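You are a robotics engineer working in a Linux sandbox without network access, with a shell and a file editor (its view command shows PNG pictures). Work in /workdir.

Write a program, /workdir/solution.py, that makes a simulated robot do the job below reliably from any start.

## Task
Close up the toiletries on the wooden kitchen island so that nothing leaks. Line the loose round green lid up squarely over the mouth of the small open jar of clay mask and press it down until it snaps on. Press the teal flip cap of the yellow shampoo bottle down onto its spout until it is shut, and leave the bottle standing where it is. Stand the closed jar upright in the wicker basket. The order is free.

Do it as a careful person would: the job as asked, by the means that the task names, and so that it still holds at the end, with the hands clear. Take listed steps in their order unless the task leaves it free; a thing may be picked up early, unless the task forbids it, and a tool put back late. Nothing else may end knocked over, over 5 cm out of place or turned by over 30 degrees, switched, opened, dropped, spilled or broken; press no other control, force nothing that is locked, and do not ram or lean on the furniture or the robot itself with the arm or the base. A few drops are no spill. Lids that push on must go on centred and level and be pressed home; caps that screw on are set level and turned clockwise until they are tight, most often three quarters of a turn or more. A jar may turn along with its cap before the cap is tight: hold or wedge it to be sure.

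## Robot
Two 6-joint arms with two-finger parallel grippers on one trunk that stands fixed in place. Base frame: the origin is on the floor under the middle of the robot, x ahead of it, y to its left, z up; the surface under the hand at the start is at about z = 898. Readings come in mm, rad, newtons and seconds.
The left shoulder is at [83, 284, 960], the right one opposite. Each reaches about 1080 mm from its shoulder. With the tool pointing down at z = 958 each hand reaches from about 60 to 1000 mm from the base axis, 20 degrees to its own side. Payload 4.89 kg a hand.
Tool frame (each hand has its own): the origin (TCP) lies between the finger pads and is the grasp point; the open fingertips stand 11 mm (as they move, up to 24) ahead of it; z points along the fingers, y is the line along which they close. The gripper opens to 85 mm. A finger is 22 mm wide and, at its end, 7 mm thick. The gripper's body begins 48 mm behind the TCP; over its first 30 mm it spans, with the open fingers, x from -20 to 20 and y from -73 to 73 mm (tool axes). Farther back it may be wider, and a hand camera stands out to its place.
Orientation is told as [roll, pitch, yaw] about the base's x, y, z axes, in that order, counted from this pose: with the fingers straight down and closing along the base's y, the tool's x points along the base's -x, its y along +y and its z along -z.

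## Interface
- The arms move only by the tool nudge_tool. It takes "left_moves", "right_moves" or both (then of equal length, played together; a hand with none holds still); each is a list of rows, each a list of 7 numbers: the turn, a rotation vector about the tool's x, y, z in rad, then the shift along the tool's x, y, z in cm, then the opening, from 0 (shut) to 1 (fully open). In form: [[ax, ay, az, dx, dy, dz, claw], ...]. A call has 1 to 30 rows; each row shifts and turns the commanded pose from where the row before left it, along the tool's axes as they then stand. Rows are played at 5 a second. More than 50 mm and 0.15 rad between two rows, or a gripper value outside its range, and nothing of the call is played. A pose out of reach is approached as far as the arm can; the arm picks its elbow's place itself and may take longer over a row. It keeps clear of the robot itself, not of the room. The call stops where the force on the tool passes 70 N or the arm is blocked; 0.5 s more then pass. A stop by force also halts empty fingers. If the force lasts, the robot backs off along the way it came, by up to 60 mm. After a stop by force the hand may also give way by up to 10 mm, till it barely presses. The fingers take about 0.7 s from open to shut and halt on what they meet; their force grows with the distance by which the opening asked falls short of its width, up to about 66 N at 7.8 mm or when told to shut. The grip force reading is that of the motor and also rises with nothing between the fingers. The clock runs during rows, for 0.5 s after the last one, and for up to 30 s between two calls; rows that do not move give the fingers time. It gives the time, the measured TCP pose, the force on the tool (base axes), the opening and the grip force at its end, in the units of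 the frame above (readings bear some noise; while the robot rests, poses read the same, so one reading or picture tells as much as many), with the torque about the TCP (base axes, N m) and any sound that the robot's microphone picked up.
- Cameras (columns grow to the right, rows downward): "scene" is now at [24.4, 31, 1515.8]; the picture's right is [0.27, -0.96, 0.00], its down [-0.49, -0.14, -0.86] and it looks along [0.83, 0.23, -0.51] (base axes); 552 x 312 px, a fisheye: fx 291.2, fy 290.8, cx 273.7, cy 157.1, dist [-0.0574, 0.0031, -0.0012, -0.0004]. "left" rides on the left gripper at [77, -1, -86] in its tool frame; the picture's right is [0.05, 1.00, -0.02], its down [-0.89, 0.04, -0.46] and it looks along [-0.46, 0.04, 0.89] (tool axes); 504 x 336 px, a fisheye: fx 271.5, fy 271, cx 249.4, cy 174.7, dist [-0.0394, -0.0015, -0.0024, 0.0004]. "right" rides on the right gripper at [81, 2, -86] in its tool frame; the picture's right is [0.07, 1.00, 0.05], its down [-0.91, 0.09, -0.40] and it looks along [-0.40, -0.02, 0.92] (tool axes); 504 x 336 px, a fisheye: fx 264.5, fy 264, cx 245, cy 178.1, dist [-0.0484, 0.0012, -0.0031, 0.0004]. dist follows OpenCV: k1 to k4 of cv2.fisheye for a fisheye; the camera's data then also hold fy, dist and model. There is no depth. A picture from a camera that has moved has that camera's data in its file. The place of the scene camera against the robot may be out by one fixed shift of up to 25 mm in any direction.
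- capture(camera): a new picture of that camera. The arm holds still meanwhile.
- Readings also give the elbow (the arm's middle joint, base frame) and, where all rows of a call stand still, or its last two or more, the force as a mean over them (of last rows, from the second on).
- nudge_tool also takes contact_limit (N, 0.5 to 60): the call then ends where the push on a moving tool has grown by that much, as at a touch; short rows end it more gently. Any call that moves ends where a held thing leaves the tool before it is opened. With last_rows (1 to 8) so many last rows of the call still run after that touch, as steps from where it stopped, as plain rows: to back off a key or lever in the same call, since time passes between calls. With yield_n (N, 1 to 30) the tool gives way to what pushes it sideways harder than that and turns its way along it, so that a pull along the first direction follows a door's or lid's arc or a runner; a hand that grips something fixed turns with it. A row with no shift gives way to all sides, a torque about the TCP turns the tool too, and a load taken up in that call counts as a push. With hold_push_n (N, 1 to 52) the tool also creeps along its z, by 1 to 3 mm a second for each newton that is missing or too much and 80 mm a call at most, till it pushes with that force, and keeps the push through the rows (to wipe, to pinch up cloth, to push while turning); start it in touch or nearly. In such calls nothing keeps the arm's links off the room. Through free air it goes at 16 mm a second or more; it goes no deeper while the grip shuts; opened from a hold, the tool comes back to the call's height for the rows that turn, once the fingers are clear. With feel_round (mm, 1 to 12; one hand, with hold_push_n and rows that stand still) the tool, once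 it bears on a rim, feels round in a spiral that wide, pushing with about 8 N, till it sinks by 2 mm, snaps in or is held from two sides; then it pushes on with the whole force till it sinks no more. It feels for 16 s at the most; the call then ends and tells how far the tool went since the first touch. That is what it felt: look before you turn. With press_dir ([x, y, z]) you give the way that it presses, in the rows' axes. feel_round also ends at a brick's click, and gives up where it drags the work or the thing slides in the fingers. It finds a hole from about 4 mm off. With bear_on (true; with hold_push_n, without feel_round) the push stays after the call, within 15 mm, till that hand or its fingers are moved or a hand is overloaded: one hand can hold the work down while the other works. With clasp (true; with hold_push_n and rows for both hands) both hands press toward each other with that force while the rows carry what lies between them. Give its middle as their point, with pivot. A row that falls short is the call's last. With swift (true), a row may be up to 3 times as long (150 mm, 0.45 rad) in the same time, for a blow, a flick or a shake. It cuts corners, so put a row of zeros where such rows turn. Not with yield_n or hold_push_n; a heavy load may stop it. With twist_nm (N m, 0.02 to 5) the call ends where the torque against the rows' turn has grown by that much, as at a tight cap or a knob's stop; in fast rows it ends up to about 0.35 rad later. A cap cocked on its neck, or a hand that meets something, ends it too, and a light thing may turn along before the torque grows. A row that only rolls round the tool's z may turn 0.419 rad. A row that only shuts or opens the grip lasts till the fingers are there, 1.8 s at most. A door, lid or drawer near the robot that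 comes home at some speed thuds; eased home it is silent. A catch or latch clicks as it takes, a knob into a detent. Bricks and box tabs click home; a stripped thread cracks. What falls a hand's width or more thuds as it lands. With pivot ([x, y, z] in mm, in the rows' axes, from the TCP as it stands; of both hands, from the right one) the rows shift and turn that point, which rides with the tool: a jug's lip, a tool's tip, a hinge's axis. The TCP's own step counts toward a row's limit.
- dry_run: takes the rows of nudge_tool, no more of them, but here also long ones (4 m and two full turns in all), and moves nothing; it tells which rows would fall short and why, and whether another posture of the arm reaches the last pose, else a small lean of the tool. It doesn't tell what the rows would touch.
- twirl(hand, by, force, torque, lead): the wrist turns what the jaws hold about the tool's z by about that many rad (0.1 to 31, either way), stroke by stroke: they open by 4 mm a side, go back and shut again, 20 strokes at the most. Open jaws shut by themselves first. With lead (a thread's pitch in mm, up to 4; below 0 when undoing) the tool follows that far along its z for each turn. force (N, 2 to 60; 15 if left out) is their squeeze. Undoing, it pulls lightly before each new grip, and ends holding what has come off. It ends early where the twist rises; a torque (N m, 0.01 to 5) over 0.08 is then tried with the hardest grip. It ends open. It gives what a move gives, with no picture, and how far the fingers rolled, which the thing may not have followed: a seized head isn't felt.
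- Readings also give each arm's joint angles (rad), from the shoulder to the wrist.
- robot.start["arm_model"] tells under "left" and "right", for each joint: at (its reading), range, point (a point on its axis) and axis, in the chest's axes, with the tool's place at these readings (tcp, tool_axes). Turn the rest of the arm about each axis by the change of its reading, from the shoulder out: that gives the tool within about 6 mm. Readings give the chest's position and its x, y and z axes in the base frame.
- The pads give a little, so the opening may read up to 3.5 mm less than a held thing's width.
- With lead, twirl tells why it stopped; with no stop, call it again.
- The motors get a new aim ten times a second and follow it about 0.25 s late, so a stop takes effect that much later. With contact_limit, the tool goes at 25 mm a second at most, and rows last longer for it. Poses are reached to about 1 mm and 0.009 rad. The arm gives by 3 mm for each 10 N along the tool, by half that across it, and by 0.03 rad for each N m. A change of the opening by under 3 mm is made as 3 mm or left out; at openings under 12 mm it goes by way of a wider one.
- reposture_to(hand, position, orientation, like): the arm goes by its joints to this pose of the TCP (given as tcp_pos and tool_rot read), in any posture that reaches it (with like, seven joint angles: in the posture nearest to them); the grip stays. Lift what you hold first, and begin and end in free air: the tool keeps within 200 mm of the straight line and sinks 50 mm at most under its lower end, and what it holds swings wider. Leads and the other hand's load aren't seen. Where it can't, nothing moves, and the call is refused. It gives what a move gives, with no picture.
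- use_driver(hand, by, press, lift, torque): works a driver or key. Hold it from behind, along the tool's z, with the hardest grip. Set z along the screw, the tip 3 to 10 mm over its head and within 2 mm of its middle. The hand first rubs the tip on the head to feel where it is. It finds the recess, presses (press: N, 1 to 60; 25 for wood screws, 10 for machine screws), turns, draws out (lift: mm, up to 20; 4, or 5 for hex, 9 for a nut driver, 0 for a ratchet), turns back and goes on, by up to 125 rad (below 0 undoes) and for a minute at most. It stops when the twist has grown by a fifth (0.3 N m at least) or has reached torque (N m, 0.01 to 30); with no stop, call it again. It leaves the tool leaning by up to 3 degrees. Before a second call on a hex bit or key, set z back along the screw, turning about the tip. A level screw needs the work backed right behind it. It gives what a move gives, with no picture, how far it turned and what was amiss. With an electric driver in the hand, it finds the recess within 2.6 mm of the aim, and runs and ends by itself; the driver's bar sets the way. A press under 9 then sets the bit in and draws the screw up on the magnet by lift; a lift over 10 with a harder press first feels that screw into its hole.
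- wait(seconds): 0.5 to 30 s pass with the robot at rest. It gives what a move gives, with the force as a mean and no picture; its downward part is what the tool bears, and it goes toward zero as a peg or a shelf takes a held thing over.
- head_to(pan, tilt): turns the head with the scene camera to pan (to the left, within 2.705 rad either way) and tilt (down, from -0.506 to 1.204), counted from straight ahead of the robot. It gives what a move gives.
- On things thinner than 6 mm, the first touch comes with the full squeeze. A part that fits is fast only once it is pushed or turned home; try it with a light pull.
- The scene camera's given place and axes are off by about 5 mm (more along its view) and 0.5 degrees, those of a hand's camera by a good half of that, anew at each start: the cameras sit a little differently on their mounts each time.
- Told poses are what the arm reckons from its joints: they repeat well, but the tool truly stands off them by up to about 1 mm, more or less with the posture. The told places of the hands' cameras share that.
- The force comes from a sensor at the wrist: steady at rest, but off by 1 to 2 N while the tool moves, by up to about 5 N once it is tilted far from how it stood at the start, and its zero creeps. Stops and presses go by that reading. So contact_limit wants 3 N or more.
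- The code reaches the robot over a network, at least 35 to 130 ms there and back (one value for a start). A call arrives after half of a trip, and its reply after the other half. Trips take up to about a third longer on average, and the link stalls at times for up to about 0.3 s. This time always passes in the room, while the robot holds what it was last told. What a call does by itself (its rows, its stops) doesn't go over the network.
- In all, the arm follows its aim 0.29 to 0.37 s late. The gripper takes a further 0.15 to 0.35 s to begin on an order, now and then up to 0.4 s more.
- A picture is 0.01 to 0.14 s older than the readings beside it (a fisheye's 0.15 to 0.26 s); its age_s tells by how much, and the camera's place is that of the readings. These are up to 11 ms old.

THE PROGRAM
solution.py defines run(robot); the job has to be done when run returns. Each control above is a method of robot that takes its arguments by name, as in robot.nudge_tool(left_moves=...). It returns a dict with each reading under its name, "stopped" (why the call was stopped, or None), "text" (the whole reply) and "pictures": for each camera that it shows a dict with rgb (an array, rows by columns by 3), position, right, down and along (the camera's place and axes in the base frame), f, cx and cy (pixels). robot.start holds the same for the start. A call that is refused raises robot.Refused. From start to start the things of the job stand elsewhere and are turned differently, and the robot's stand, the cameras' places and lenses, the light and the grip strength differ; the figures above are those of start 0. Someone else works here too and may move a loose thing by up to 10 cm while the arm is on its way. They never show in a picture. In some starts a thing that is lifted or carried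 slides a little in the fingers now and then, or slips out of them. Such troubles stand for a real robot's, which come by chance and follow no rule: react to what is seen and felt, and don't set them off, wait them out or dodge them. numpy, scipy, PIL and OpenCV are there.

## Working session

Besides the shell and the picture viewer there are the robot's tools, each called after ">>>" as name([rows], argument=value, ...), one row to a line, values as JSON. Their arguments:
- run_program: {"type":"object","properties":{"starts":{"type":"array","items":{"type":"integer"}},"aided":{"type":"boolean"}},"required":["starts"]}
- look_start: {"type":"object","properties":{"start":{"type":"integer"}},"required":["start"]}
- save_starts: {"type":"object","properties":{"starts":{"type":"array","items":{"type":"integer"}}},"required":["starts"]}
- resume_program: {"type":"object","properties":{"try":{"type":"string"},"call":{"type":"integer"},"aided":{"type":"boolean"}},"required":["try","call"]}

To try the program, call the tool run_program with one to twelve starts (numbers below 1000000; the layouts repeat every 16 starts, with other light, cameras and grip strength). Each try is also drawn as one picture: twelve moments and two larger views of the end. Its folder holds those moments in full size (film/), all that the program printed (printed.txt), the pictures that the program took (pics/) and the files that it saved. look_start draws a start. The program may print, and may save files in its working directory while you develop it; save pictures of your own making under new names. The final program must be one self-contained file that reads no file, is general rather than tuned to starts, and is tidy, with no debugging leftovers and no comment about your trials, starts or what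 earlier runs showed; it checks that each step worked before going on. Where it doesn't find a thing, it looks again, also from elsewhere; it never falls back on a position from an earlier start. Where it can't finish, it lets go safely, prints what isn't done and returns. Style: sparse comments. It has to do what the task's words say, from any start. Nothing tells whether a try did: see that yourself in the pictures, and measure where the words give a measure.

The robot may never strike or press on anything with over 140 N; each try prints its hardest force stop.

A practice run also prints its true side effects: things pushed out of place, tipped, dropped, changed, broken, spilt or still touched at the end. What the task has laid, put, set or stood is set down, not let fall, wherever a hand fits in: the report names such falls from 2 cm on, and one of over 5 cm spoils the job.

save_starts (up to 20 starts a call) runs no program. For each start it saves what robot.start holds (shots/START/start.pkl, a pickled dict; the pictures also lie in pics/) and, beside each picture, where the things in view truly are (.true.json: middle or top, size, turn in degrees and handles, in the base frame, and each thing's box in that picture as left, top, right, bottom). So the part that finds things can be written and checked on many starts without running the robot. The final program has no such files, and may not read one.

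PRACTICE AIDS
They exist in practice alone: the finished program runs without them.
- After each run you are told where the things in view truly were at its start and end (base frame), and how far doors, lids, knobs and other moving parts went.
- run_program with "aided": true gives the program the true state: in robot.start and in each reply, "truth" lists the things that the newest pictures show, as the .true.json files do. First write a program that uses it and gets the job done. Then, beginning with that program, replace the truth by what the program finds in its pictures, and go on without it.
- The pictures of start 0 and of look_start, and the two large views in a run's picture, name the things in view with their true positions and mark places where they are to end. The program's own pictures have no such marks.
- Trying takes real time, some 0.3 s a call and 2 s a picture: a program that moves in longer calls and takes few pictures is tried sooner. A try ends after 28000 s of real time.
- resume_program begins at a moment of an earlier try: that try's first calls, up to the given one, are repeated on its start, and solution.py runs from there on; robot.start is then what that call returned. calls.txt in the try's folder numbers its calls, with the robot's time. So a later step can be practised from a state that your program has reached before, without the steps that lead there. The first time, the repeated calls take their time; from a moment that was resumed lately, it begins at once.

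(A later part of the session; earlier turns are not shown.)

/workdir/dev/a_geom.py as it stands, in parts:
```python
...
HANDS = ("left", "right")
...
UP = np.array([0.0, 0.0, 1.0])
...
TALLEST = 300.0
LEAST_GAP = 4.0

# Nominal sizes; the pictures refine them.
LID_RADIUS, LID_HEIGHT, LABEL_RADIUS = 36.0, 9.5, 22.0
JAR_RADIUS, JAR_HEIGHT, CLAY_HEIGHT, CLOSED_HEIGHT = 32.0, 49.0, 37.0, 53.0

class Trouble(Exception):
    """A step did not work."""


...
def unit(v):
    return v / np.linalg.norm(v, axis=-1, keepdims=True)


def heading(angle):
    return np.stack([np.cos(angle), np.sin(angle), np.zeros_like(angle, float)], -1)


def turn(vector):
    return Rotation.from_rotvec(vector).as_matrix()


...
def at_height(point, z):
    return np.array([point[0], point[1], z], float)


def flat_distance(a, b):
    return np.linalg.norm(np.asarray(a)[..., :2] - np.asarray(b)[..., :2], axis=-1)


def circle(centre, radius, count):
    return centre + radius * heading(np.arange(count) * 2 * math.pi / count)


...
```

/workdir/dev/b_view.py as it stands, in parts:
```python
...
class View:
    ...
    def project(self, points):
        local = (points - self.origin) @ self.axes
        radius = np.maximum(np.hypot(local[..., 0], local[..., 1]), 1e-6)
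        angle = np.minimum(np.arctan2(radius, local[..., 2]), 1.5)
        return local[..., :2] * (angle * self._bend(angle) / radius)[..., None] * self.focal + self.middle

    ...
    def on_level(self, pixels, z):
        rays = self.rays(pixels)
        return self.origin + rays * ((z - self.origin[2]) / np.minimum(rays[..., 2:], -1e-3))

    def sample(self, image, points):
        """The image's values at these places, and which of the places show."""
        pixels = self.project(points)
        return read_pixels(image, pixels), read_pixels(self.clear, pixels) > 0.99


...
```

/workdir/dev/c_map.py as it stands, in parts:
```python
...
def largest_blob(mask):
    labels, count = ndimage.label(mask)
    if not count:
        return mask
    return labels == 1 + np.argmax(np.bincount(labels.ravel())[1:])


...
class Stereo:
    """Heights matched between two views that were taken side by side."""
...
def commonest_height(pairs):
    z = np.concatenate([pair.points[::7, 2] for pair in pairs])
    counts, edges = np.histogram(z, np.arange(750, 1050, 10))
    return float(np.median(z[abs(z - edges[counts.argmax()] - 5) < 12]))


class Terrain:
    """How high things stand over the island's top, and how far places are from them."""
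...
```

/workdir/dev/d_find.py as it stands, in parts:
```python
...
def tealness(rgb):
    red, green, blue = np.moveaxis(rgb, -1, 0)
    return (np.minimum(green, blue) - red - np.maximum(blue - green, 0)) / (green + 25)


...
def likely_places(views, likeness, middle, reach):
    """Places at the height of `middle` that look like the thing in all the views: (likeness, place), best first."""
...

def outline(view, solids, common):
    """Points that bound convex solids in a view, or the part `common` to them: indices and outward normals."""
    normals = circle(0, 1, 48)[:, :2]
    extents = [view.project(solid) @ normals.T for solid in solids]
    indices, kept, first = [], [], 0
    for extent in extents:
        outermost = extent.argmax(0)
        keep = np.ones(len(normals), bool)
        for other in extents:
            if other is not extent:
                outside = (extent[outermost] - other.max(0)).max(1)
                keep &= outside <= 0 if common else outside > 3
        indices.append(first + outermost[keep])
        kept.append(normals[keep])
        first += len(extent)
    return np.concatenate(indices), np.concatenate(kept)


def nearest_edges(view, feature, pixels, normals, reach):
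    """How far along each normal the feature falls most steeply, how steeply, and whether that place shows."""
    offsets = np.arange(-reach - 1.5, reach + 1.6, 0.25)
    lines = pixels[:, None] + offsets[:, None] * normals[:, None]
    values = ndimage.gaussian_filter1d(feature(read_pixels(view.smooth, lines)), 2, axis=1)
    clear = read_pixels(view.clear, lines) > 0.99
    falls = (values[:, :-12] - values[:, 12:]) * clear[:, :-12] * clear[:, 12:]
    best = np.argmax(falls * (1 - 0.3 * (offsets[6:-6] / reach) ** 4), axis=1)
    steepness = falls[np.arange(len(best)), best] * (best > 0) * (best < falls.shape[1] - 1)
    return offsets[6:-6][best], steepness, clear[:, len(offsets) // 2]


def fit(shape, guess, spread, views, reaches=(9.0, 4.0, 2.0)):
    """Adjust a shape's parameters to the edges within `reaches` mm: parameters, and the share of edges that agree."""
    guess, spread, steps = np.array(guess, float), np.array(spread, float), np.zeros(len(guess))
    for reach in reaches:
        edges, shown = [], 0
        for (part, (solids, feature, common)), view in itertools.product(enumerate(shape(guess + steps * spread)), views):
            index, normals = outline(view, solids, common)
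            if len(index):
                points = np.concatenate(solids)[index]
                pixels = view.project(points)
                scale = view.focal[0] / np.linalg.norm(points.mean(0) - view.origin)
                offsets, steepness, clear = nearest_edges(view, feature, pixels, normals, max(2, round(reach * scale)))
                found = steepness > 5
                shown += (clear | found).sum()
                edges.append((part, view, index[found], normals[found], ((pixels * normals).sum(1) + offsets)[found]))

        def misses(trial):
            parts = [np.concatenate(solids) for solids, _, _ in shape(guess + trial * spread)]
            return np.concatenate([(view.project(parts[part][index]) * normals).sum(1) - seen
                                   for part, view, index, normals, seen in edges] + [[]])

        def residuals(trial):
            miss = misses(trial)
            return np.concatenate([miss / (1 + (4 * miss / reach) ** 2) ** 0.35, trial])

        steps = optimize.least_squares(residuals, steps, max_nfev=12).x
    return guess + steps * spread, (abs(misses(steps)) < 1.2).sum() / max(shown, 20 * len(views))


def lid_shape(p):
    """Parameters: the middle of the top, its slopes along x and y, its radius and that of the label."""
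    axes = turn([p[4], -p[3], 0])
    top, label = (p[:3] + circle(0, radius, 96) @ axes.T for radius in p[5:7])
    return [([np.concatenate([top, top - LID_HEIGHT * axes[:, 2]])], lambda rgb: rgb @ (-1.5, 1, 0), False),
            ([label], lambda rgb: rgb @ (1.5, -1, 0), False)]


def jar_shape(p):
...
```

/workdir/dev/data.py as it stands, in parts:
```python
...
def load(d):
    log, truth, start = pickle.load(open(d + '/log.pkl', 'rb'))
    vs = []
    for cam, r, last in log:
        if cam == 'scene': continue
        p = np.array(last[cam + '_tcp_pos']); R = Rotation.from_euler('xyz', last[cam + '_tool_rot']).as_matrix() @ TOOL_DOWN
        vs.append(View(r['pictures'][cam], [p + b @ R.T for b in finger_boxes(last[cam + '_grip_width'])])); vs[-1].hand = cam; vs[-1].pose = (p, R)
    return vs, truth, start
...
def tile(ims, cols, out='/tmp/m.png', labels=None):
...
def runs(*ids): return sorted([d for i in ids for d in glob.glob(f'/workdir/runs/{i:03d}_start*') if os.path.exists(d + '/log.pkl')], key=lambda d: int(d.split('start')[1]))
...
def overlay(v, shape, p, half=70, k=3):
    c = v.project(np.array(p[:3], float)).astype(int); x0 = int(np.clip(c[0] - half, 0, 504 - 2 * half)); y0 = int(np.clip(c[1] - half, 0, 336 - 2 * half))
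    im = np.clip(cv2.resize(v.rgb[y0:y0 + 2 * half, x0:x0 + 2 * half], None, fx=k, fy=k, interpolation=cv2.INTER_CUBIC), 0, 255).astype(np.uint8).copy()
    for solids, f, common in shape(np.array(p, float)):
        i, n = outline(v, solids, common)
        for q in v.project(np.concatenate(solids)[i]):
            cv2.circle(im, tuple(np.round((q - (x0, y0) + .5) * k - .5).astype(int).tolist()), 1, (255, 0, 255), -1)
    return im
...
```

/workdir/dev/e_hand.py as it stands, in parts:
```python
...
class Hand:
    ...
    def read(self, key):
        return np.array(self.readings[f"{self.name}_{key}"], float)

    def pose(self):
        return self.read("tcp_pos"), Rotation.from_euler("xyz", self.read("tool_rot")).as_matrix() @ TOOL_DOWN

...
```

View /tmp/m.png

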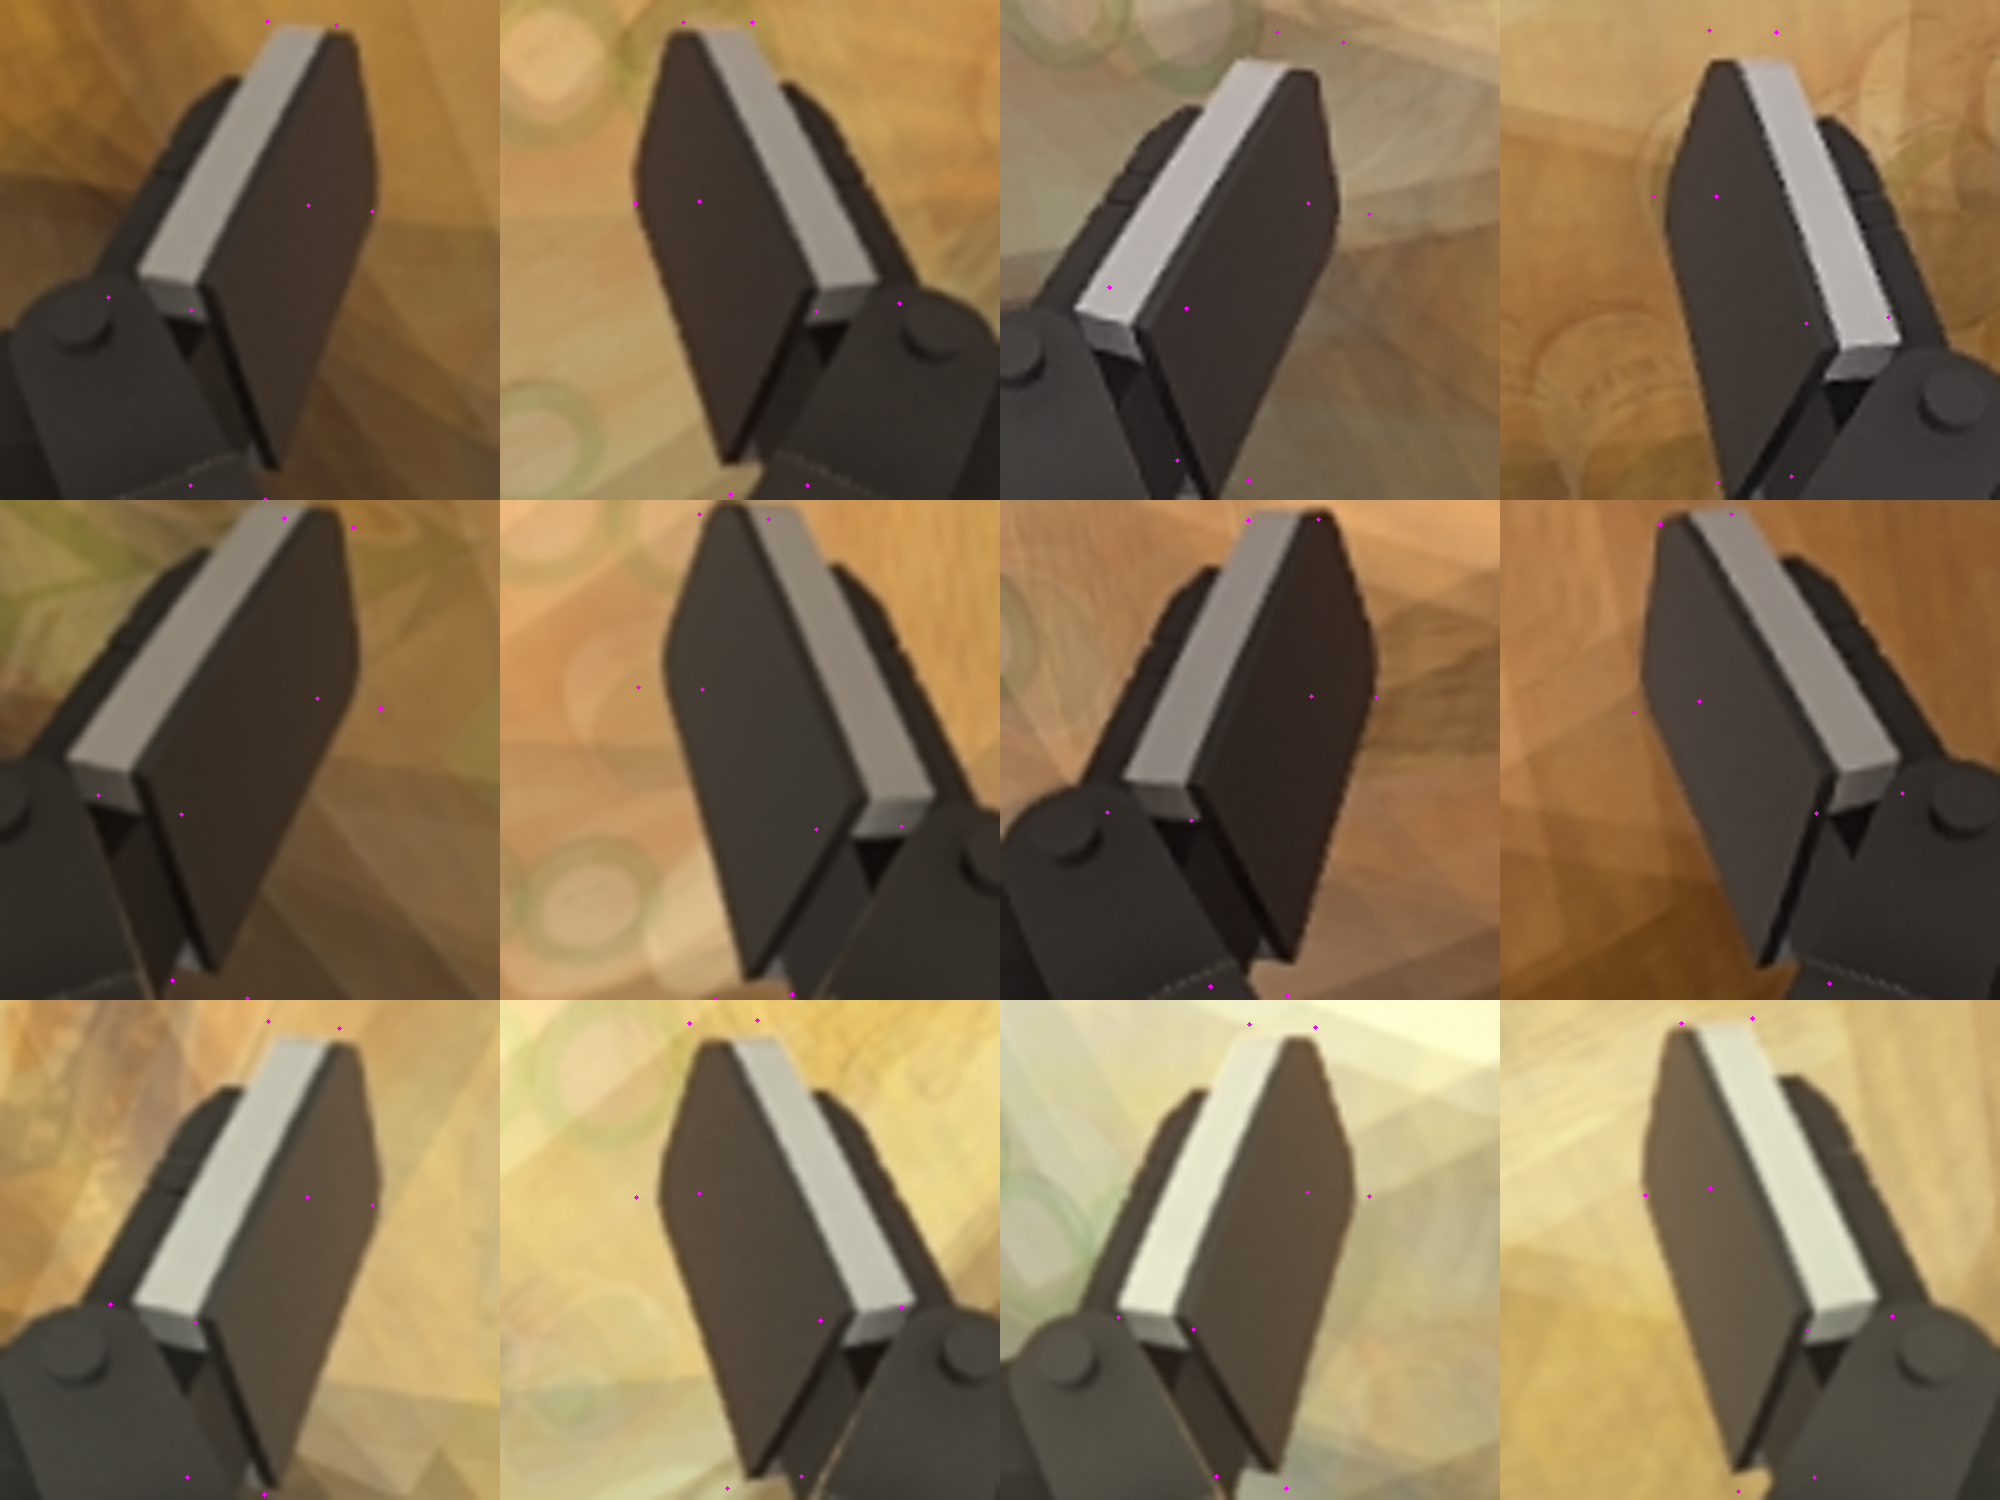

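```bash
cd /workdir && python3 - <<'E'
s=open('dev/d_find.py').read()
a=s.index('def outline('); b=s.index('def nearest_edges')
s=s[:a]+'''def outline(view, solids, common):
    """Points that bound convex solids in a view, or their `common` part: weights on the corners, outward normals."""
    pixels = [view.project(solid) for solid in solids]
    hulls = [cv2.convexHull(corners.astype(np.float32), returnPoints=False)[:, 0] for corners in pixels]
    every, first, weights, normals = np.eye(sum(map(len, solids))), 0, [], []
    for corners, hull in zip(pixels, hulls):
        following = np.roll(hull, -1)
        sides = corners[following] - corners[hull]
        ends = np.cumsum([0, *np.linalg.norm(sides, axis=1)])
        share, side = np.modf(np.interp((np.arange(48) + 0.5) / 48 * ends[-1], ends, np.arange(len(ends))))
        share, side = share[:, None], side.astype(int)
        keep = np.ones(48, bool)
        for other, other_hull in zip(pixels, hulls):
            if other is not corners:
                inside = np.array([cv2.pointPolygonTest(other[other_hull].astype(np.float32), tuple(point), True)
                                   for point in corners[hull[side]] + share * sides[side]])
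                keep &= inside >= 0 if common else inside < -3
        weights.append(((1 - share) * every[first + hull[side]] + share * every[first + following[side]])[keep])
        normals.append(unit(sides[side[keep]] @ [[0, -1], [1, 0]]))
        first += len(corners)
    return np.concatenate(weights), np.concatenate(normals)


'''+s[b:]
a=s.index('def fit('); b=s.index('def lid_shape')
s=s[:a]+'''def fit(shape, guess, spread, views, reaches=(9.0, 4.0, 2.0)):
    """Adjust a shape's parameters to the edges within `reaches` mm: parameters, and the share of edges that agree."""
    guess, spread, steps = np.array(guess, float), np.array(spread, float), np.zeros(len(guess))
    for reach in reaches:
        edges, shown = [], 0
        for part, (solids, feature, common) in enumerate(shape(guess + steps * spread)):
            for view in views:
                weights, normals = outline(view, solids, common)
                if not len(weights):
                    continue
                pixels = view.project(weights @ np.concatenate(solids))
                scale = view.focal[0] / np.linalg.norm(solids[0][0] - view.origin)
                offsets, steepness, clear = nearest_edges(view, feature, pixels, normals, max(2, round(reach * scale)))
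                found = steepness > 5
                shown += (clear | found).sum()
                edges.append((part, view, weights[found], normals[found], ((pixels * normals).sum(1) + offsets)[found]))

        def misses(trial):
            parts = [np.concatenate(solids) for solids, _, _ in shape(guess + trial * spread)]
            return np.concatenate([(view.project(weights @ parts[part]) * normals).sum(1) - seen
                                   for part, view, weights, normals, seen in edges] + [[]])

        def residuals(trial):
            miss = misses(trial)
            return np.concatenate([miss / (1 + (2 * miss / reach) ** 2) ** 0.35, trial])

        steps = optimize.least_squares(residuals, steps, max_nfev=12).x
    return guess + steps * spread, (abs(misses(steps)) < 1.2).sum() / max(shown, 20 * len(views))


def pad_shape(p):
    """The rubber pads of the open fingers in the tool frame, shifted by the parameters."""
    return [([np.array(list(itertools.product((-p[3], p[3]), (side * 42.6, side * p[4]), (p[5], p[6])))) + p[:3]],
             lambda rgb: -rgb[..., 0], False) for side in (-1, 1)]


'''+s[b:]
open('dev/d_find.py','w').write(s)
s=open('dev/data.py').read()
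s=s.replace("v.project(np.concatenate(solids)[i])","v.project(i @ np.concatenate(solids))")
s+='''
import copy
def toolview(V):
    v = copy.copy(V[0]); p, R = v.pose
    v.origin = np.mean([(w.origin - w.pose[0]) @ w.pose[1] for w in V], 0); v.axes = np.mean([w.pose[1].T @ w.axes for w in V], 0)
    v.rgb = np.mean([w.rgb for w in V], 0); v.smooth = np.mean([w.smooth for w in V], 0); v.clear = np.ones_like(v.clear)
    return v
'''
open('dev/data.py','w').write(s)
E
cat > /tmp/d3.py <<'E'
exec(open('dev/data.py').read())
ims=[];P=[]
for d in runs(5,6,9):
    vs,T,st=load(d)
    for h in HANDS:
        V=[v for v in vs[:16] if v.hand==h]; v=toolview(V)
        p,q=fit(pad_shape,[0,0,0,10.5,44.5,10,-22],[5,5,5,.01,.01,.01,.01],[v],(8,5,3))
        p,q=fit(pad_shape,p,[5,5,5,1,1,.01,3],[v],(2,1.5))
        P.append(p)
        if '009' in d or q<.75: print(d,h,p,round(q,2), np.std([(w.origin - w.pose[0]) @ w.pose[1] for w in V], 0))
        if len(ims)<4: ims.append(overlay(v,pad_shape,p,160,3))
print(np.mean(P,0),np.std(P,0))
tile(ims,2)
E
python3 /tmp/d3.py
```

```text
/workdir/runs/009_start0 left [ -1.82   0.14   4.67   9.87  45.42  10.   -25.28] 0.96 [0.16 0.11 0.13]
/workdir/runs/009_start0 right [  1.13  -1.15  -3.65   9.99  45.31  10.   -25.74] 0.98 [0.11 0.18 0.17]
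/workdir/runs/009_start4 left [  5.04  -0.3   -0.96  10.49  44.66  10.   -26.46] 0.98 [0.17 0.19 0.08]
/workdir/runs/009_start4 right [  0.35   0.61   3.53   9.85  45.54  10.   -25.34] 0.95 [0.14 0.14 0.14]
/workdir/runs/009_start8 left [  0.61  -2.26  -3.44  10.3   44.76  10.   -26.35] 0.96 [0.18 0.12 0.19]
/workdir/runs/009_start8 right [  0.3   -1.31  -4.17  10.51  44.56  10.   -26.73] 0.97 [0.17 0.1  0.13]
/workdir/runs/009_start11 left [ -2.97   0.8    0.64  10.48  44.53  10.   -26.7 ] 0.97 [0.14 0.14 0.14]
/workdir/runs/009_start11 right [  1.71  -0.26   3.37  10.67  44.45  10.   -26.79] 0.96 [0.19 0.09 0.16]
/workdir/runs/009_start13 left [ -4.64   0.94   4.29  10.46  44.58  10.   -26.57] 0.97 [0.14 0.19 0.17]
/workdir/runs/009_start13 right [  3.62  -1.12  -0.72  10.6   44.47  10.   -26.71] 0.98 [0.13 0.2  0.14]
/workdir/runs/009_start103 left [ -1.89   3.01  -2.67  10.53  44.46  10.   -26.65] 0.98 [0.15 0.1  0.11]
/workdir/runs/009_start103 right [  0.71   1.63   0.03  10.01  45.23  10.   -25.83] 0.97 [0.22 0.12 0.11]
/workdir/runs/009_start106 left [  0.1    1.23   1.1   10.5   44.5   10.   -26.64] 0.98 [0.16 0.22 0.2 ]
/workdir/runs/009_start106 right [  0.33  -0.71   1.64  10.42  44.55  10.   -26.27] 0.96 [0.07 0.17 0.11]
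/workdir/runs/009_start115 left [ -1.81   3.21   5.6    9.89  45.28  10.   -25.36] 0.97 [0.14 0.21 0.14]
/workdir/runs/009_start115 right [ -0.58   1.78   8.62  10.08  45.19  10.   -25.73] 0.95 [0.04 0.14 0.16]
[  0.05   0.15   0.77  10.3   44.8   10.   -26.15] [2.45 1.66 3.57 0.27 0.35 0.   0.59]
```

```bash
cd /workdir && cat > /tmp/d3.py <<'E'
exec(open('dev/data.py').read())
P=[];Q=[]
def calib(vs):
    for h in HANDS:
        V=[v for v in vs[:16] if v.hand==h]; v=toolview(V)
        p,q=fit(pad_shape,[0,0,0,10.5,44.5,10,-26.65],[5,5,5,.01,.01,.01,.01],[v],(8,5,3,1.5)); Q.append(q)
        P.append(fit(pad_shape,p,[5,5,5,1,1,.01,3],[v],(1.5,))[0])
        for w in vs:
            if w.hand==h: w.origin=w.pose[0]+w.pose[1]@(v.origin-p[:3])
for d in runs(5,6): calib(load(d)[0])
print(np.mean(P,0),np.std(P,0),min(Q))
for d in ['runs/009_start0','runs/009_start4','runs/009_start13','runs/009_start106','runs/009_start115']:
    vs,T,st=load(d); level=T['lid']['foot_top_z'][0]; calib(vs)
    lid=at_height(T['lid']['centre'],level+9.5); jar=at_height(T['clay mask jar']['centre'],level+49)
    p,q=fit(lid_shape,[*(lid+(4,-4,3)),0,0,36,22],[10,10,10,.001,.001,2,2],vs[16:18]); print(d,'lid',p[:3]-lid,p[3:],round(q,2))
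    jv=vs[18:20] if not d.endswith('t0') else vs[19:20]
    p,q=fit(jar_shape,[*(jar+(3,-3,2)),32,30.5,16,29.6],[10,10,5,2,2,4,2],jv); print(d,'jar',p[:3]-jar,p[3:],round(q,2))
    f=T['junior shampoo bottle flip lid']; a=unit(np.array(f['axis'])); u=np.cross(a,UP); c=at_height(T['junior shampoo bottle']['centre'],f['pivot'][2]-1)
    g=[*c,math.atan2(u[1],u[0]),math.radians(f['now']),19.3,1.3,1,11,14]
    p,q=fit(cap_shape,g,[5,5,5,.3,.3,2,1,1,2,4],vs[20:22],(5,3,2,2)); print(d,'cap',p[:3]-c,np.degrees(p[3:5]-g[3:5]),p[5:],round(q,2), f['pivot'][2]-level)
E
python3 /tmp/d3.py
```

```text
[  0.27   0.07   0.82  10.49  44.54  10.   -26.69] [2.47 1.69 3.58 0.17 0.19 0.   0.3 ] 0.9204545454545454
runs/009_start0 lid [-0.29  0.44 -1.18] [-0.   -0.   34.69 22.21] 0.92
runs/009_start0 jar [-0.66 -1.46 -0.16] [31.79 31.85 17.49 30.16] 0.96
runs/009_start0 cap [-0.43  0.74 -0.7 ] [-0.63  0.53] [19.63  0.42  2.7  11.99 14.66] 0.97 196.0
runs/009_start4 lid [ 0.02  0.33 -1.29] [-0.   -0.   34.8  22.25] 0.96
runs/009_start4 jar [ 0.44 -0.55  1.86] [31.81 30.7  16.78 29.8 ] 0.9
runs/009_start4 cap [ 0.09 -0.29  0.17] [ 0.05 -0.97] [19.67  0.31  2.57 12.08 14.9 ] 0.97 195.0
runs/009_start13 lid [ 0.88  0.62 -0.01] [-0.    0.   34.72 22.24] 0.93
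runs/009_start13 jar [0.95 1.36 2.48] [31.85 30.32 16.3  29.76] 0.9
runs/009_start13 cap [-0.17  0.1   0.27] [-1.53  0.36] [19.96  0.32  1.91 10.97 15.47] 0.94 196.0
runs/009_start106 lid [-1.22  1.8  -1.85] [-0.   -0.   34.55 22.26] 0.92
runs/009_start106 jar [-0.5   2.58  1.44] [31.69 30.63 16.47 29.56] 0.93
runs/009_start106 cap [-0.05 -0.45  1.76] [-1.52  1.52] [19.35  0.66  1.95  9.66 15.9 ] 0.97 195.0
runs/009_start115 lid [-1.79 -0.44 -1.91] [ 0.    0.   34.63 22.28] 0.92
runs/009_start115 jar [-0.35  0.09  1.16] [31.66 30.64 16.88 29.7 ] 0.91
runs/009_start115 cap [-0.25 -0.8  -1.56] [ 0.32 -1.28] [19.77  0.47  3.36 13.42 14.48] 0.93 195.0
```

```bash
cd /workdir && cat >> dev/data.py <<'E'
def calib0(vs):
    for h in HANDS:
        V=[v for v in vs[:16] if v.hand==h]; v=toolview(V)
        p,q=fit(pad_shape,[0,0,0,10.5,44.5,10,-26.65],[5,5,5,.01,.01,.01,.01],[v],(8,5,3,1.5))
        for w in vs:
            if w.hand==h: w.origin=w.pose[0]+w.pose[1]@(v.origin-p[:3])
E
cat > /tmp/d4.py <<'E'
exec(open('dev/data.py').read())
def lid2(p):
    top=circle(p[:3],p[3],96); bot=circle(p[:3]-UP*p[5],p[6],96); label=circle(p[:3]+UP*p[7],p[4],96)
    return [([np.concatenate([top,bot])], lambda rgb: rgb @ (-1.5, 1, 0), False),([label], lambda rgb: rgb @ (1.5, -1, 0), False)]
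def jar2(p):
    rim, mouth, clay = circle(p[:3], p[3], 96), circle(p[:3], p[4], 96), circle(p[:3] - UP * p[5], p[6], 96)
    return [([np.concatenate([rim, circle(p[:3]-UP*p[7],p[8],96)])], lambda rgb: rgb @ (-0.5, 0, 1), False),
            ([mouth, clay], lambda rgb: rgb @ (-1, 1.6, -1), True)]
ims=[]
for d in ['runs/009_start0','runs/009_start4','runs/009_start13','runs/009_start106','runs/009_start115']:
    vs,T,st=load(d); level=T['lid']['foot_top_z'][0]; calib0(vs)
    lid=at_height(T['lid']['centre'],level+9.5); jar=at_height(T['clay mask jar']['centre'],level+49)
    p,q=fit(lid2,[*lid,34.7,22.2,8,34.7,0],[10,10,10,2,2,3,1,2],vs[16:18],(3,2,1.5)); print(d,'lid',p[:3]-lid,p[3:],round(q,2))
    ims.append(overlay(vs[17],lid2,p,75,4))
    if not d.endswith('t0'):
        p,q=fit(jar2,[*jar,31.8,30.6,16.6,29.7,49,30],[10,10,5,2,2,4,2,3,3],vs[18:20],(4,2,1.5)); print(d,'jar',p[:3]-jar,p[3:],round(q,2))
        ims.append(overlay(vs[19],jar2,p,100,3))
tile(ims[1:7],3)
E
python3 /tmp/d4.py
```

```text
runs/009_start0 lid [-0.28  0.44 -1.1 ] [34.73 22.23  8.88 33.94 -0.31] 1.0
runs/009_start4 lid [ 0.05  0.35 -1.49] [34.94 22.29  8.77 34.28 -0.11] 1.0
runs/009_start4 jar [ 0.44 -0.56  1.49] [32.   30.57 16.49 29.83 46.83 30.44] 0.97
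runs/009_start13 lid [ 0.89  0.58 -0.24] [34.86 22.27  9.01 34.07 -0.04] 1.0
runs/009_start13 jar [0.94 1.34 2.17] [31.99 30.24 16.06 29.77 47.01 30.56] 0.98
runs/009_start106 lid [-1.21  1.75 -2.  ] [34.69 22.28  7.74 34.13 -0.14] 1.0
runs/009_start106 jar [-0.48  2.55  0.99] [31.92 30.46 16.06 29.57 45.98 30.54] 0.97
runs/009_start115 lid [-1.77 -0.43 -1.98] [34.74 22.31  9.25 33.89 -0.2 ] 1.0
runs/009_start115 jar [-0.38  0.08  0.75] [31.88 30.54 16.53 29.72 46.47 30.43] 0.96
```

View /tmp/m.png

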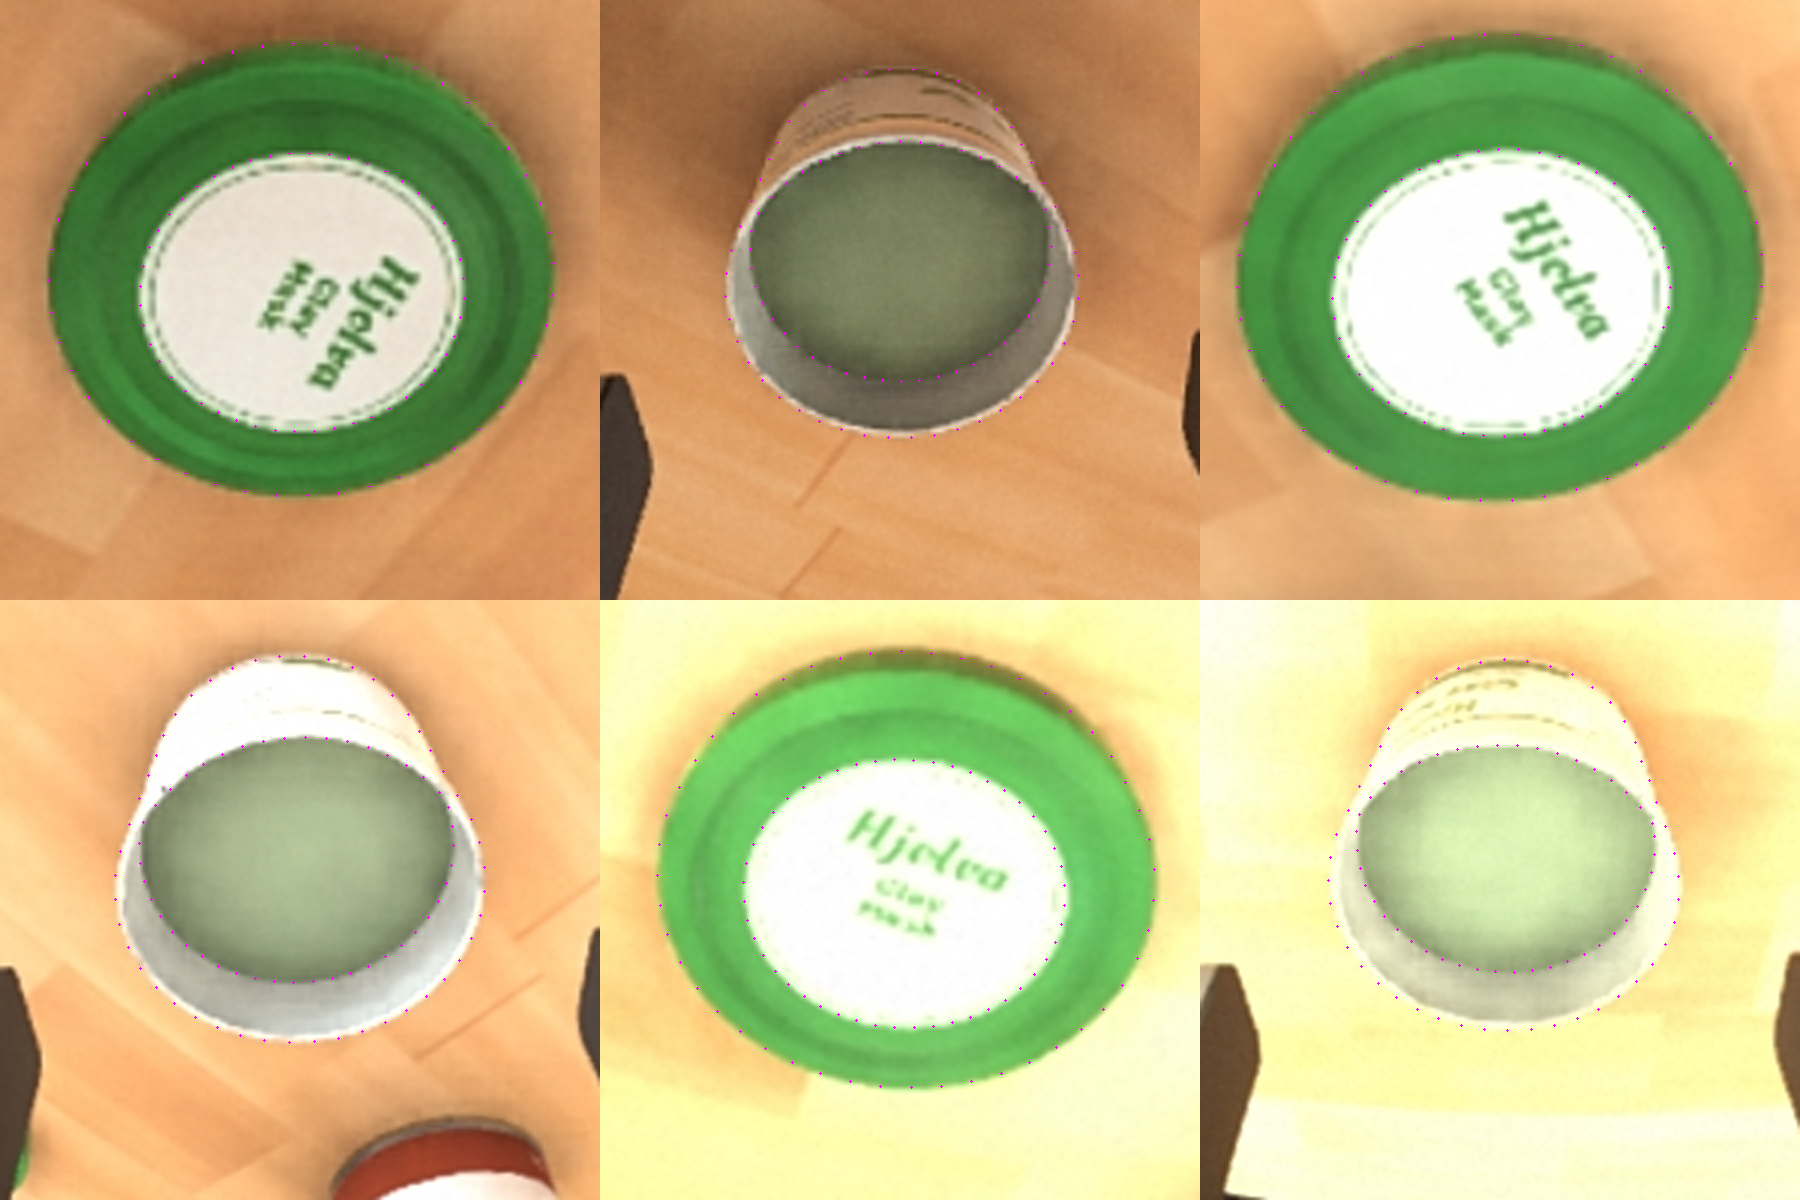

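```bash
cd /workdir && python3 - <<'E'
s=open('dev/a_geom.py').read()
a=s.index('LID_RADIUS, LID_HEIGHT'); b=s.index('class Trouble')
s=s[:a]+'''LID_RADIUS, LID_HEIGHT, LABEL_RADIUS = 34.8, 8.8, 22.3
JAR_RADIUS, JAR_HEIGHT, CLAY_DEPTH, CLOSED_HEIGHT = 32.0, 50.0, 16.3, 52.0
CAP_RADIUS, DECK_HEIGHT, HINGE_BACK, HINGE_HEIGHT, FLAP_TOP = 19.7, 194.5, 20.2, 2.4, 11.7


'''+s[b:]
open('dev/a_geom.py','w').write(s)
s=open('dev/d_find.py').read()
s=s[:s.index('def pad_shape')]+'''def pad_shape(shift):
    """The dark pads of the open fingers, in the tool frame."""
    return [([np.array(list(itertools.product((-10.5, 10.5), (side * 42.6, side * 44.5), (10, -26.65)))) + shift],
             lambda rgb: -rgb[..., 0], False) for side in (-1, 1)]


def lid_shape(p):
    """Parameters: the middle of the top, its slopes along x and y, and a scale."""
    axes = p[5] * turn([p[4], -p[3], 0])
    top, skirt, label = (p[:3] + circle(-UP * depth, radius, 96) @ axes.T
                         for depth, radius in ((0, LID_RADIUS), (LID_HEIGHT, LID_RADIUS - 0.7), (0, LABEL_RADIUS)))
    return [([np.concatenate([top, skirt])], lambda rgb: rgb @ (-1.5, 1, 0), False),
            ([label], lambda rgb: rgb @ (1.5, -1, 0), False)]


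def jar_shape(p):
    """Parameters: the middle of the mouth, the depth of the clay, and a scale."""
    rim, foot, mouth, clay = (p[:3] + p[4] * circle(-UP * depth, JAR_RADIUS - less, 96)
                              for depth, less in ((0, 0), (JAR_HEIGHT - 3.4, 1.5), (0, 1.5), (p[3], 2.3)))
    return [([np.concatenate([rim, foot])], lambda rgb: rgb @ (-0.5, 0, 1), False),
            ([mouth, clay], lambda rgb: rgb @ (-1, 1.6, -1), True)]


def swing(cap, points, angle):
    """Where points of the shut flap, given from the deck's middle, lie when it is open by that angle."""
    hinge = heading(cap[3]) * HINGE_BACK + UP * HINGE_HEIGHT
    return cap[:3] + cap[5] * (hinge + (points - hinge) @ turn(heading(cap[3] + math.pi / 2) * angle).T)


def cap_shape(p):
    """Parameters: the middle of the deck, the way to the hinge, how far the flap is open, and a scale."""
    collar = np.concatenate([circle(UP * z, CAP_RADIUS, 48) for z in (0, -15)])
    flap = np.concatenate([circle(UP * z, CAP_RADIUS, 48) for z in (HINGE_HEIGHT, FLAP_TOP)])
    return [([p[:3] + p[5] * collar, swing(p, flap, p[4])], lambda rgb: 120 * tealness(rgb), False)]


def measure_lid(views, top, scale=1.0, freedom=0.001, tilt=0.001):
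    """The lid's parameters, if it shows about there; `freedom` is that of the scale."""
    lid, agreed = fit(lid_shape, [*top, 0, 0, scale], [15, 15, 15, tilt, tilt, freedom], views)
    return lid if agreed > 0.7 else None


def measure_jar(views, mouth, scale=1.0, freedom=0.001):
    jar, agreed = fit(jar_shape, [*mouth, CLAY_DEPTH, scale], [15, 15, 4, 1, freedom], views, (7.0, 4.0, 2.0, 1.5))
    return jar if agreed > 0.6 and abs(jar[2] - mouth[2]) < 25 else None


def measure_cap(views, guess, freedom=0.001):
    cap, agreed = fit(cap_shape, guess, [10, 10, 3, 0.2, 0.4, freedom], views, (7.0, 4.0, 2.0))
    return cap if agreed > 0.6 else None


def find_lid(views, about, reach, **how):
    for likeness, place in likely_places(views, lid_likeness, about, reach):
        lid = measure_lid(views, place, **how)
        if lid is not None:
            return likeness, lid
    return 0, None


def find_jar(views, about, reach, **how):
    for likeness, place in likely_places(views, jar_likeness, about - UP * CLAY_DEPTH / 2, reach):
        jar = measure_jar(views, at_height(place, about[2]), **how)
        if jar is not None:
            return likeness, jar
    return 0, None


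def find_cap(views, about, reach, scale=1.0):
    """Try the turns and openings of the cap against the teal patch near that place, then measure the best."""
    patches = []
    for view in views:
        near = np.zeros(view.clear.shape, np.uint8)
        ring = np.concatenate([circle(about + UP * z, reach + 60, 24) for z in (-25, 55)])
        cv2.fillConvexPoly(near, cv2.convexHull(view.project(ring).astype(np.int32)), 1)
        patches.append(largest_blob(ndimage.binary_closing(tealness(view.smooth) * near > TEAL, iterations=3)))
    if min(patch.sum() for patch in patches) < 60:
        return 0, None

    def drawn(view, cap):
        mask = np.zeros(view.clear.shape, np.uint8)
        for solid in cap_shape(cap)[0][0]:
            cv2.fillConvexPoly(mask, cv2.convexHull(view.project(solid).round().astype(np.int32)), 1)
        return mask > 0

    def middle(mask):
        moments = cv2.moments(mask.astype(np.uint8))
        return views[0].on_level(np.array([moments["m10"], moments["m01"]]) / max(moments["m00"], 1), about[2])

    seen, trials = middle(patches[0]), []
    for way, angle in itertools.product(np.arange(24) * math.pi / 12, (0, 0.7, 1.3, 1.7, 2.0, 2.3, 2.6)):
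        cap = np.array([*seen, way, angle, scale])
        cap[:3] += seen - middle(drawn(views[0], cap))
        masks = [drawn(view, cap) for view in views]
        trials.append((np.mean([(a & b).sum() / (a | b).sum() for a, b in zip(masks, patches)]), cap))
    overlap, cap = max(trials, key=lambda trial: trial[0])
    cap = measure_cap(views, cap) if overlap > 0.5 else None
    return (0, None) if cap is None else (overlap, cap)


def teal_places(pairs, level):
    """Teal things at about the cap's height, the likeliest first."""
    points = np.concatenate([pair.points[tealness(pair.colours) > TEAL] for pair in pairs])
    points, places = points[abs(points[:, 2] - level - DECK_HEIGHT - 10) < 45][::5], []
    while len(points) > 10 and len(places) < 3:
        near = flat_distance(points[::1 + len(points) // 300, None], points) < 45
        place = np.median(points[near[near.sum(1).argmax()]], axis=0)
        places.append(at_height(place, level + DECK_HEIGHT))
        points = points[flat_distance(points, place) > 80]
    return places


def find_basket(terrain):
    """For each cell of the map, how far it lies inside the basket's walls; None without such walls."""
    tall = (terrain.heights > 70).astype(np.float32)
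    x, y = (np.indices((65, 65)) - 32) * terrain.CELL

    def inset(x, y, yaw, scale):
        cos, sin = math.cos(yaw), math.sin(yaw)
        return np.minimum(scale * BASKET[0] / 2 - abs(x * cos + y * sin), scale * BASKET[1] / 2 - abs(y * cos - x * sin))

    trials = []
    for shape in itertools.product(np.arange(60) * math.pi / 60, (0.92, 0.96, 1.0, 1.04, 1.08)):
        depth = inset(x, y, *shape)
        walls, floor = abs(depth) < 6, depth > 30
        score = cv2.filter2D(tall, -1, walls / walls.sum() - floor / floor.sum(), borderType=cv2.BORDER_CONSTANT)
        trials.append((score.max(), score.argmax(), shape))
    score, cell, shape = max(trials)
    x, y, _ = np.moveaxis(terrain.grid - terrain.grid.reshape(-1, 3)[cell], -1, 0)
    return inset(x, y, *shape) if score > 0.5 else None


'''
open('dev/d_find.py','w').write(s)
s=open('dev/a_geom.py').read()
s=s.replace("2.4, 11.7\n","2.4, 11.7\nBASKET = (288.0, 346.0)\n").replace("LEAST_GAP = 4.0\n","LEAST_GAP = 4.0\nTEAL = 0.12\n")
open('dev/a_geom.py','w').write(s)
s=open('dev/data.py').read()
s=s.replace("fit(pad_shape,[0,0,0,10.5,44.5,10,-26.65],[5,5,5,.01,.01,.01,.01],","fit(pad_shape,[0,0,0],[5,5,5],")
open('dev/data.py','w').write(s)
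E
cat > /tmp/d5.py <<'E'
exec(open('dev/data.py').read())
for d in runs(9):
    vs,T,st=load(d); calib0(vs); t=time.time()
    pairs=[Stereo(vs[i],vs[i+1],900) for i in range(0,16,2)]
    level=commonest_height(pairs); L=T['lid']['foot_top_z'][0]
    print(d,round(level-L,1))
    lid=at_height(T['lid']['centre'],L+LID_HEIGHT); jar=at_height(T['clay mask jar']['centre'],L+JAR_HEIGHT)
    for nm,f,h,tr in (('lid',find_lid,LID_HEIGHT,lid),('jar',find_jar,JAR_HEIGHT,jar)):
        r=[f(p.views,at_height(p.eye,level+h),330) for p in pairs]
        print('  ',nm,*[f'{s:.2f}{(x[:3]-tr).round()}' for s,x in r if x is not None],round(time.time()-t,1))
    f=T['junior shampoo bottle flip lid']; a=unit(np.array(f['axis'])); u=np.cross(a,UP); c=at_height(T['junior shampoo bottle']['centre'],f['pivot'][2]-1)
    for pl in teal_places(pairs,level):
        V=sorted([v for v in vs[:16] if v.sample(v.clear,circle(pl,50,8))[1].all()],key=lambda v:np.linalg.norm(v.origin-pl))[:4]
        s,x=find_cap(V,pl,10)
        print('   cap',(pl-c).round(),len(V),round(s,2),None if x is None else (x[:3]-c,np.degrees(x[3:5])-[math.degrees(math.atan2(u[1],u[0])),f['now']]),round(time.time()-t,1))
    ter=Terrain(pairs,level); b=find_basket(ter)
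    print('   basket',ter.grid[b>0].mean(0)-T['wicker basket']['centre'],b.max(),T['wicker basket']['size'],np.nanmax(ter.heights),round(time.time()-t,1))
E
python3 /tmp/d5.py
```

```text
/workdir/runs/009_start0 2.0
   lid 0.25[ 0.  2. -2.] 0.26[-1.  2. -3.] 0.24[-2.  2. -3.] 0.23[-2.  4. -3.] 3.2
   jar 0.23[-40.  55.   0.] 0.31[-40.  55.   0.] 0.18[-40.  56.   0.] 4.7Traceback (most recent call last):
  File "/tmp/d5.py", line 14, in <module>
    s,x=find_cap(V,pl,10)
        ~~~~~~~~^^^^^^^^^
  File "/workdir/dev/d_find.py", line 188, in find_cap
    if min(patch.sum() for patch in patches) < 60:
       ~~~^^^^^^^^^^^^^^^^^^^^^^^^^^^^^^^^^^
ValueError: min() iterable argument is empty
```

```bash
cd /workdir && sed -i 's/s,x=find_cap(V,pl,10)/s,x=find_cap(V,pl,10) if V else (0,None)/' /tmp/d5.py && python3 /tmp/d5.py
```

```text
/workdir/runs/009_start0 2.0
   lid 0.25[ 0.  2. -2.] 0.26[-1.  2. -3.] 0.24[-2.  2. -3.] 0.23[-2.  4. -3.] 2.9
   jar 0.23[-40.  55.   0.] 0.31[-40.  55.   0.] 0.18[-40.  56.   0.] 4.3
   cap [ 9. 12.  2.] 0 0 None 4.4
   basket [  2.   5. -65.] 138.24 [289.0, 346.0, 135.0] 232.0 5.1
/workdir/runs/009_start4 4.1
   lid 0.22[-1.  0. -3.] 0.17[-3.  1. -5.] 0.22[1. 3. 0.] 0.21[ 3.  5. -2.] 2.9
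   jar 0.30[-1.  1.  1.] 0.32[-1.  1.  2.] 0.38[-1.  1.  2.] 0.35[1. 3. 4.] 0.28[3. 2. 3.] 0.29[3. 3. 1.] 4.4
   cap [ 9. 10.  5.] 4 0.74 (array([0.17, 0.08, 0.01]), array([ 0.86, -4.06])) 4.6
   basket [  0.     3.   -64.91] 144.0 [297.0, 357.0, 139.0] 259.21840741725146 5.4
/workdir/runs/009_start8 1.0
   lid 0.26[ 0.  2. -4.] 0.25[-1.  1. -3.] 0.20[-2.  3. -5.] 2.9
   jar 0.29[-0.  2.  0.] 0.30[ 1.  0. -1.] 0.27[-0.  0. -2.] 0.31[ 0.  0. -4.] 0.23[1. 1. 0.] 0.18[-1.  1. -0.] 0.15[-3.  2. -3.] 4.2
   cap [15. 12.  1.] 4 0.81 (array([ 0.85,  1.17, -1.21]), array([ 0.89, -4.04])) 4.5
   basket [ -2.     8.   -66.01] 144.0 [290.0, 348.0, 135.0] 228.2562889729162 5.2
/workdir/runs/009_start11 5.0
   lid 0.23[ 0.  0. -5.] 0.27[-0.  2. -3.] 0.31[-0.  4. -3.] 2.8
   jar 0.11[-0.  1.  1.] 0.21[-1.  0.  2.] 0.14[0. 1. 4.] 0.12[-1.  3.  0.] 4.1
   cap [11. 15.  5.] 2 0.82 (array([ 0.32,  1.02, -1.47]), array([ 1.08, -5.93])) 4.3
   basket [  1.     0.   -64.96] 144.0 [300.0, 360.0, 140.0] 224.0 5.0
/workdir/runs/009_start13 1.9
   lid 0.26[ 3. -1. -1.] 0.26[ 2.  3. -1.] 2.8
   jar 0.29[ 3. -0.  3.] 0.35[3. 1. 4.] 0.37[2. 2. 3.] 0.14[2. 4. 3.] 0.13[3. 4. 2.] 4.2
   cap [13. 11.  1.] 4 0.8 (array([1.63, 0.52, 1.86]), array([ 0.25, -5.16])) 4.5
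   basket [  4.     7.   -67.08] 144.0 [292.0, 350.0, 136.0] 231.05043372977434 5.2
/workdir/runs/009_start103 6.0
   lid 0.25[ 0. -1. -3.] 0.27[-0.  3. -3.] 0.21[ 0.  6. -6.] 3.0
   jar 0.09[ 1. -2.  6.] 0.29[ 1. -2.  2.] 4.3
   cap [7. 4. 5.] 2 0.84 (array([ 1.01, -1.36,  2.73]), array([ 0.67, -6.03])) 4.5
   basket [  0.     1.   -61.01] 138.24 [284.0, 341.0, 133.0] 216.0 5.4
/workdir/runs/009_start106 3.0
   lid 0.29[ 1. -1. -4.] 0.32[-0.  0. -4.] 0.26[-3.  4. -4.] 0.18[-4.  7. -7.] 3.2
   jar 0.29[-0.  0.  1.] 4.4
   cap [7. 8. 4.] 4 0.79 (array([ 1.55, -1.66, -0.34]), array([ 1.19, -2.6 ])) 4.7
   basket [ -4.  10. -65.] 144.0 [291.0, 350.0, 136.0] 304.0 5.5
/workdir/runs/009_start115 3.0
   lid 0.26[ 1. -0. -5.] 0.35[ 1.  3. -2.] 0.29[ 1.  5. -6.] 3.1
   jar 0.25[1. 0. 0.] 0.38[ 1. -1.  3.] 0.24[-1. -1. -0.] 4.5
   cap [7. 7. 4.] 4 0.78 (array([0.02, 0.12, 4.08]), array([ 0.23, -3.02])) 4.8
   basket [  2.    -1.   -63.99] 138.24 [288.0, 345.0, 134.0] 224.0 5.6
```

```bash
cd /workdir && python3 - <<'E'
exec(open('dev/data.py').read())
vs,T,st=load('runs/009_start0')
tile([v.rgb for v in vs[:16:2]],4)
print([v.origin.round() for v in vs[:16:2]])
E
```

```text
[array([ 415.,  103., 1400.]), array([ 550.,  288., 1400.]), array([ 729.,  328., 1400.]), array([ 736.,  101., 1400.]), array([ 466.,  -69., 1400.]), array([ 539., -232., 1400.]), array([ 750., -252., 1399.]), array([ 767.,  -55., 1399.])]
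```

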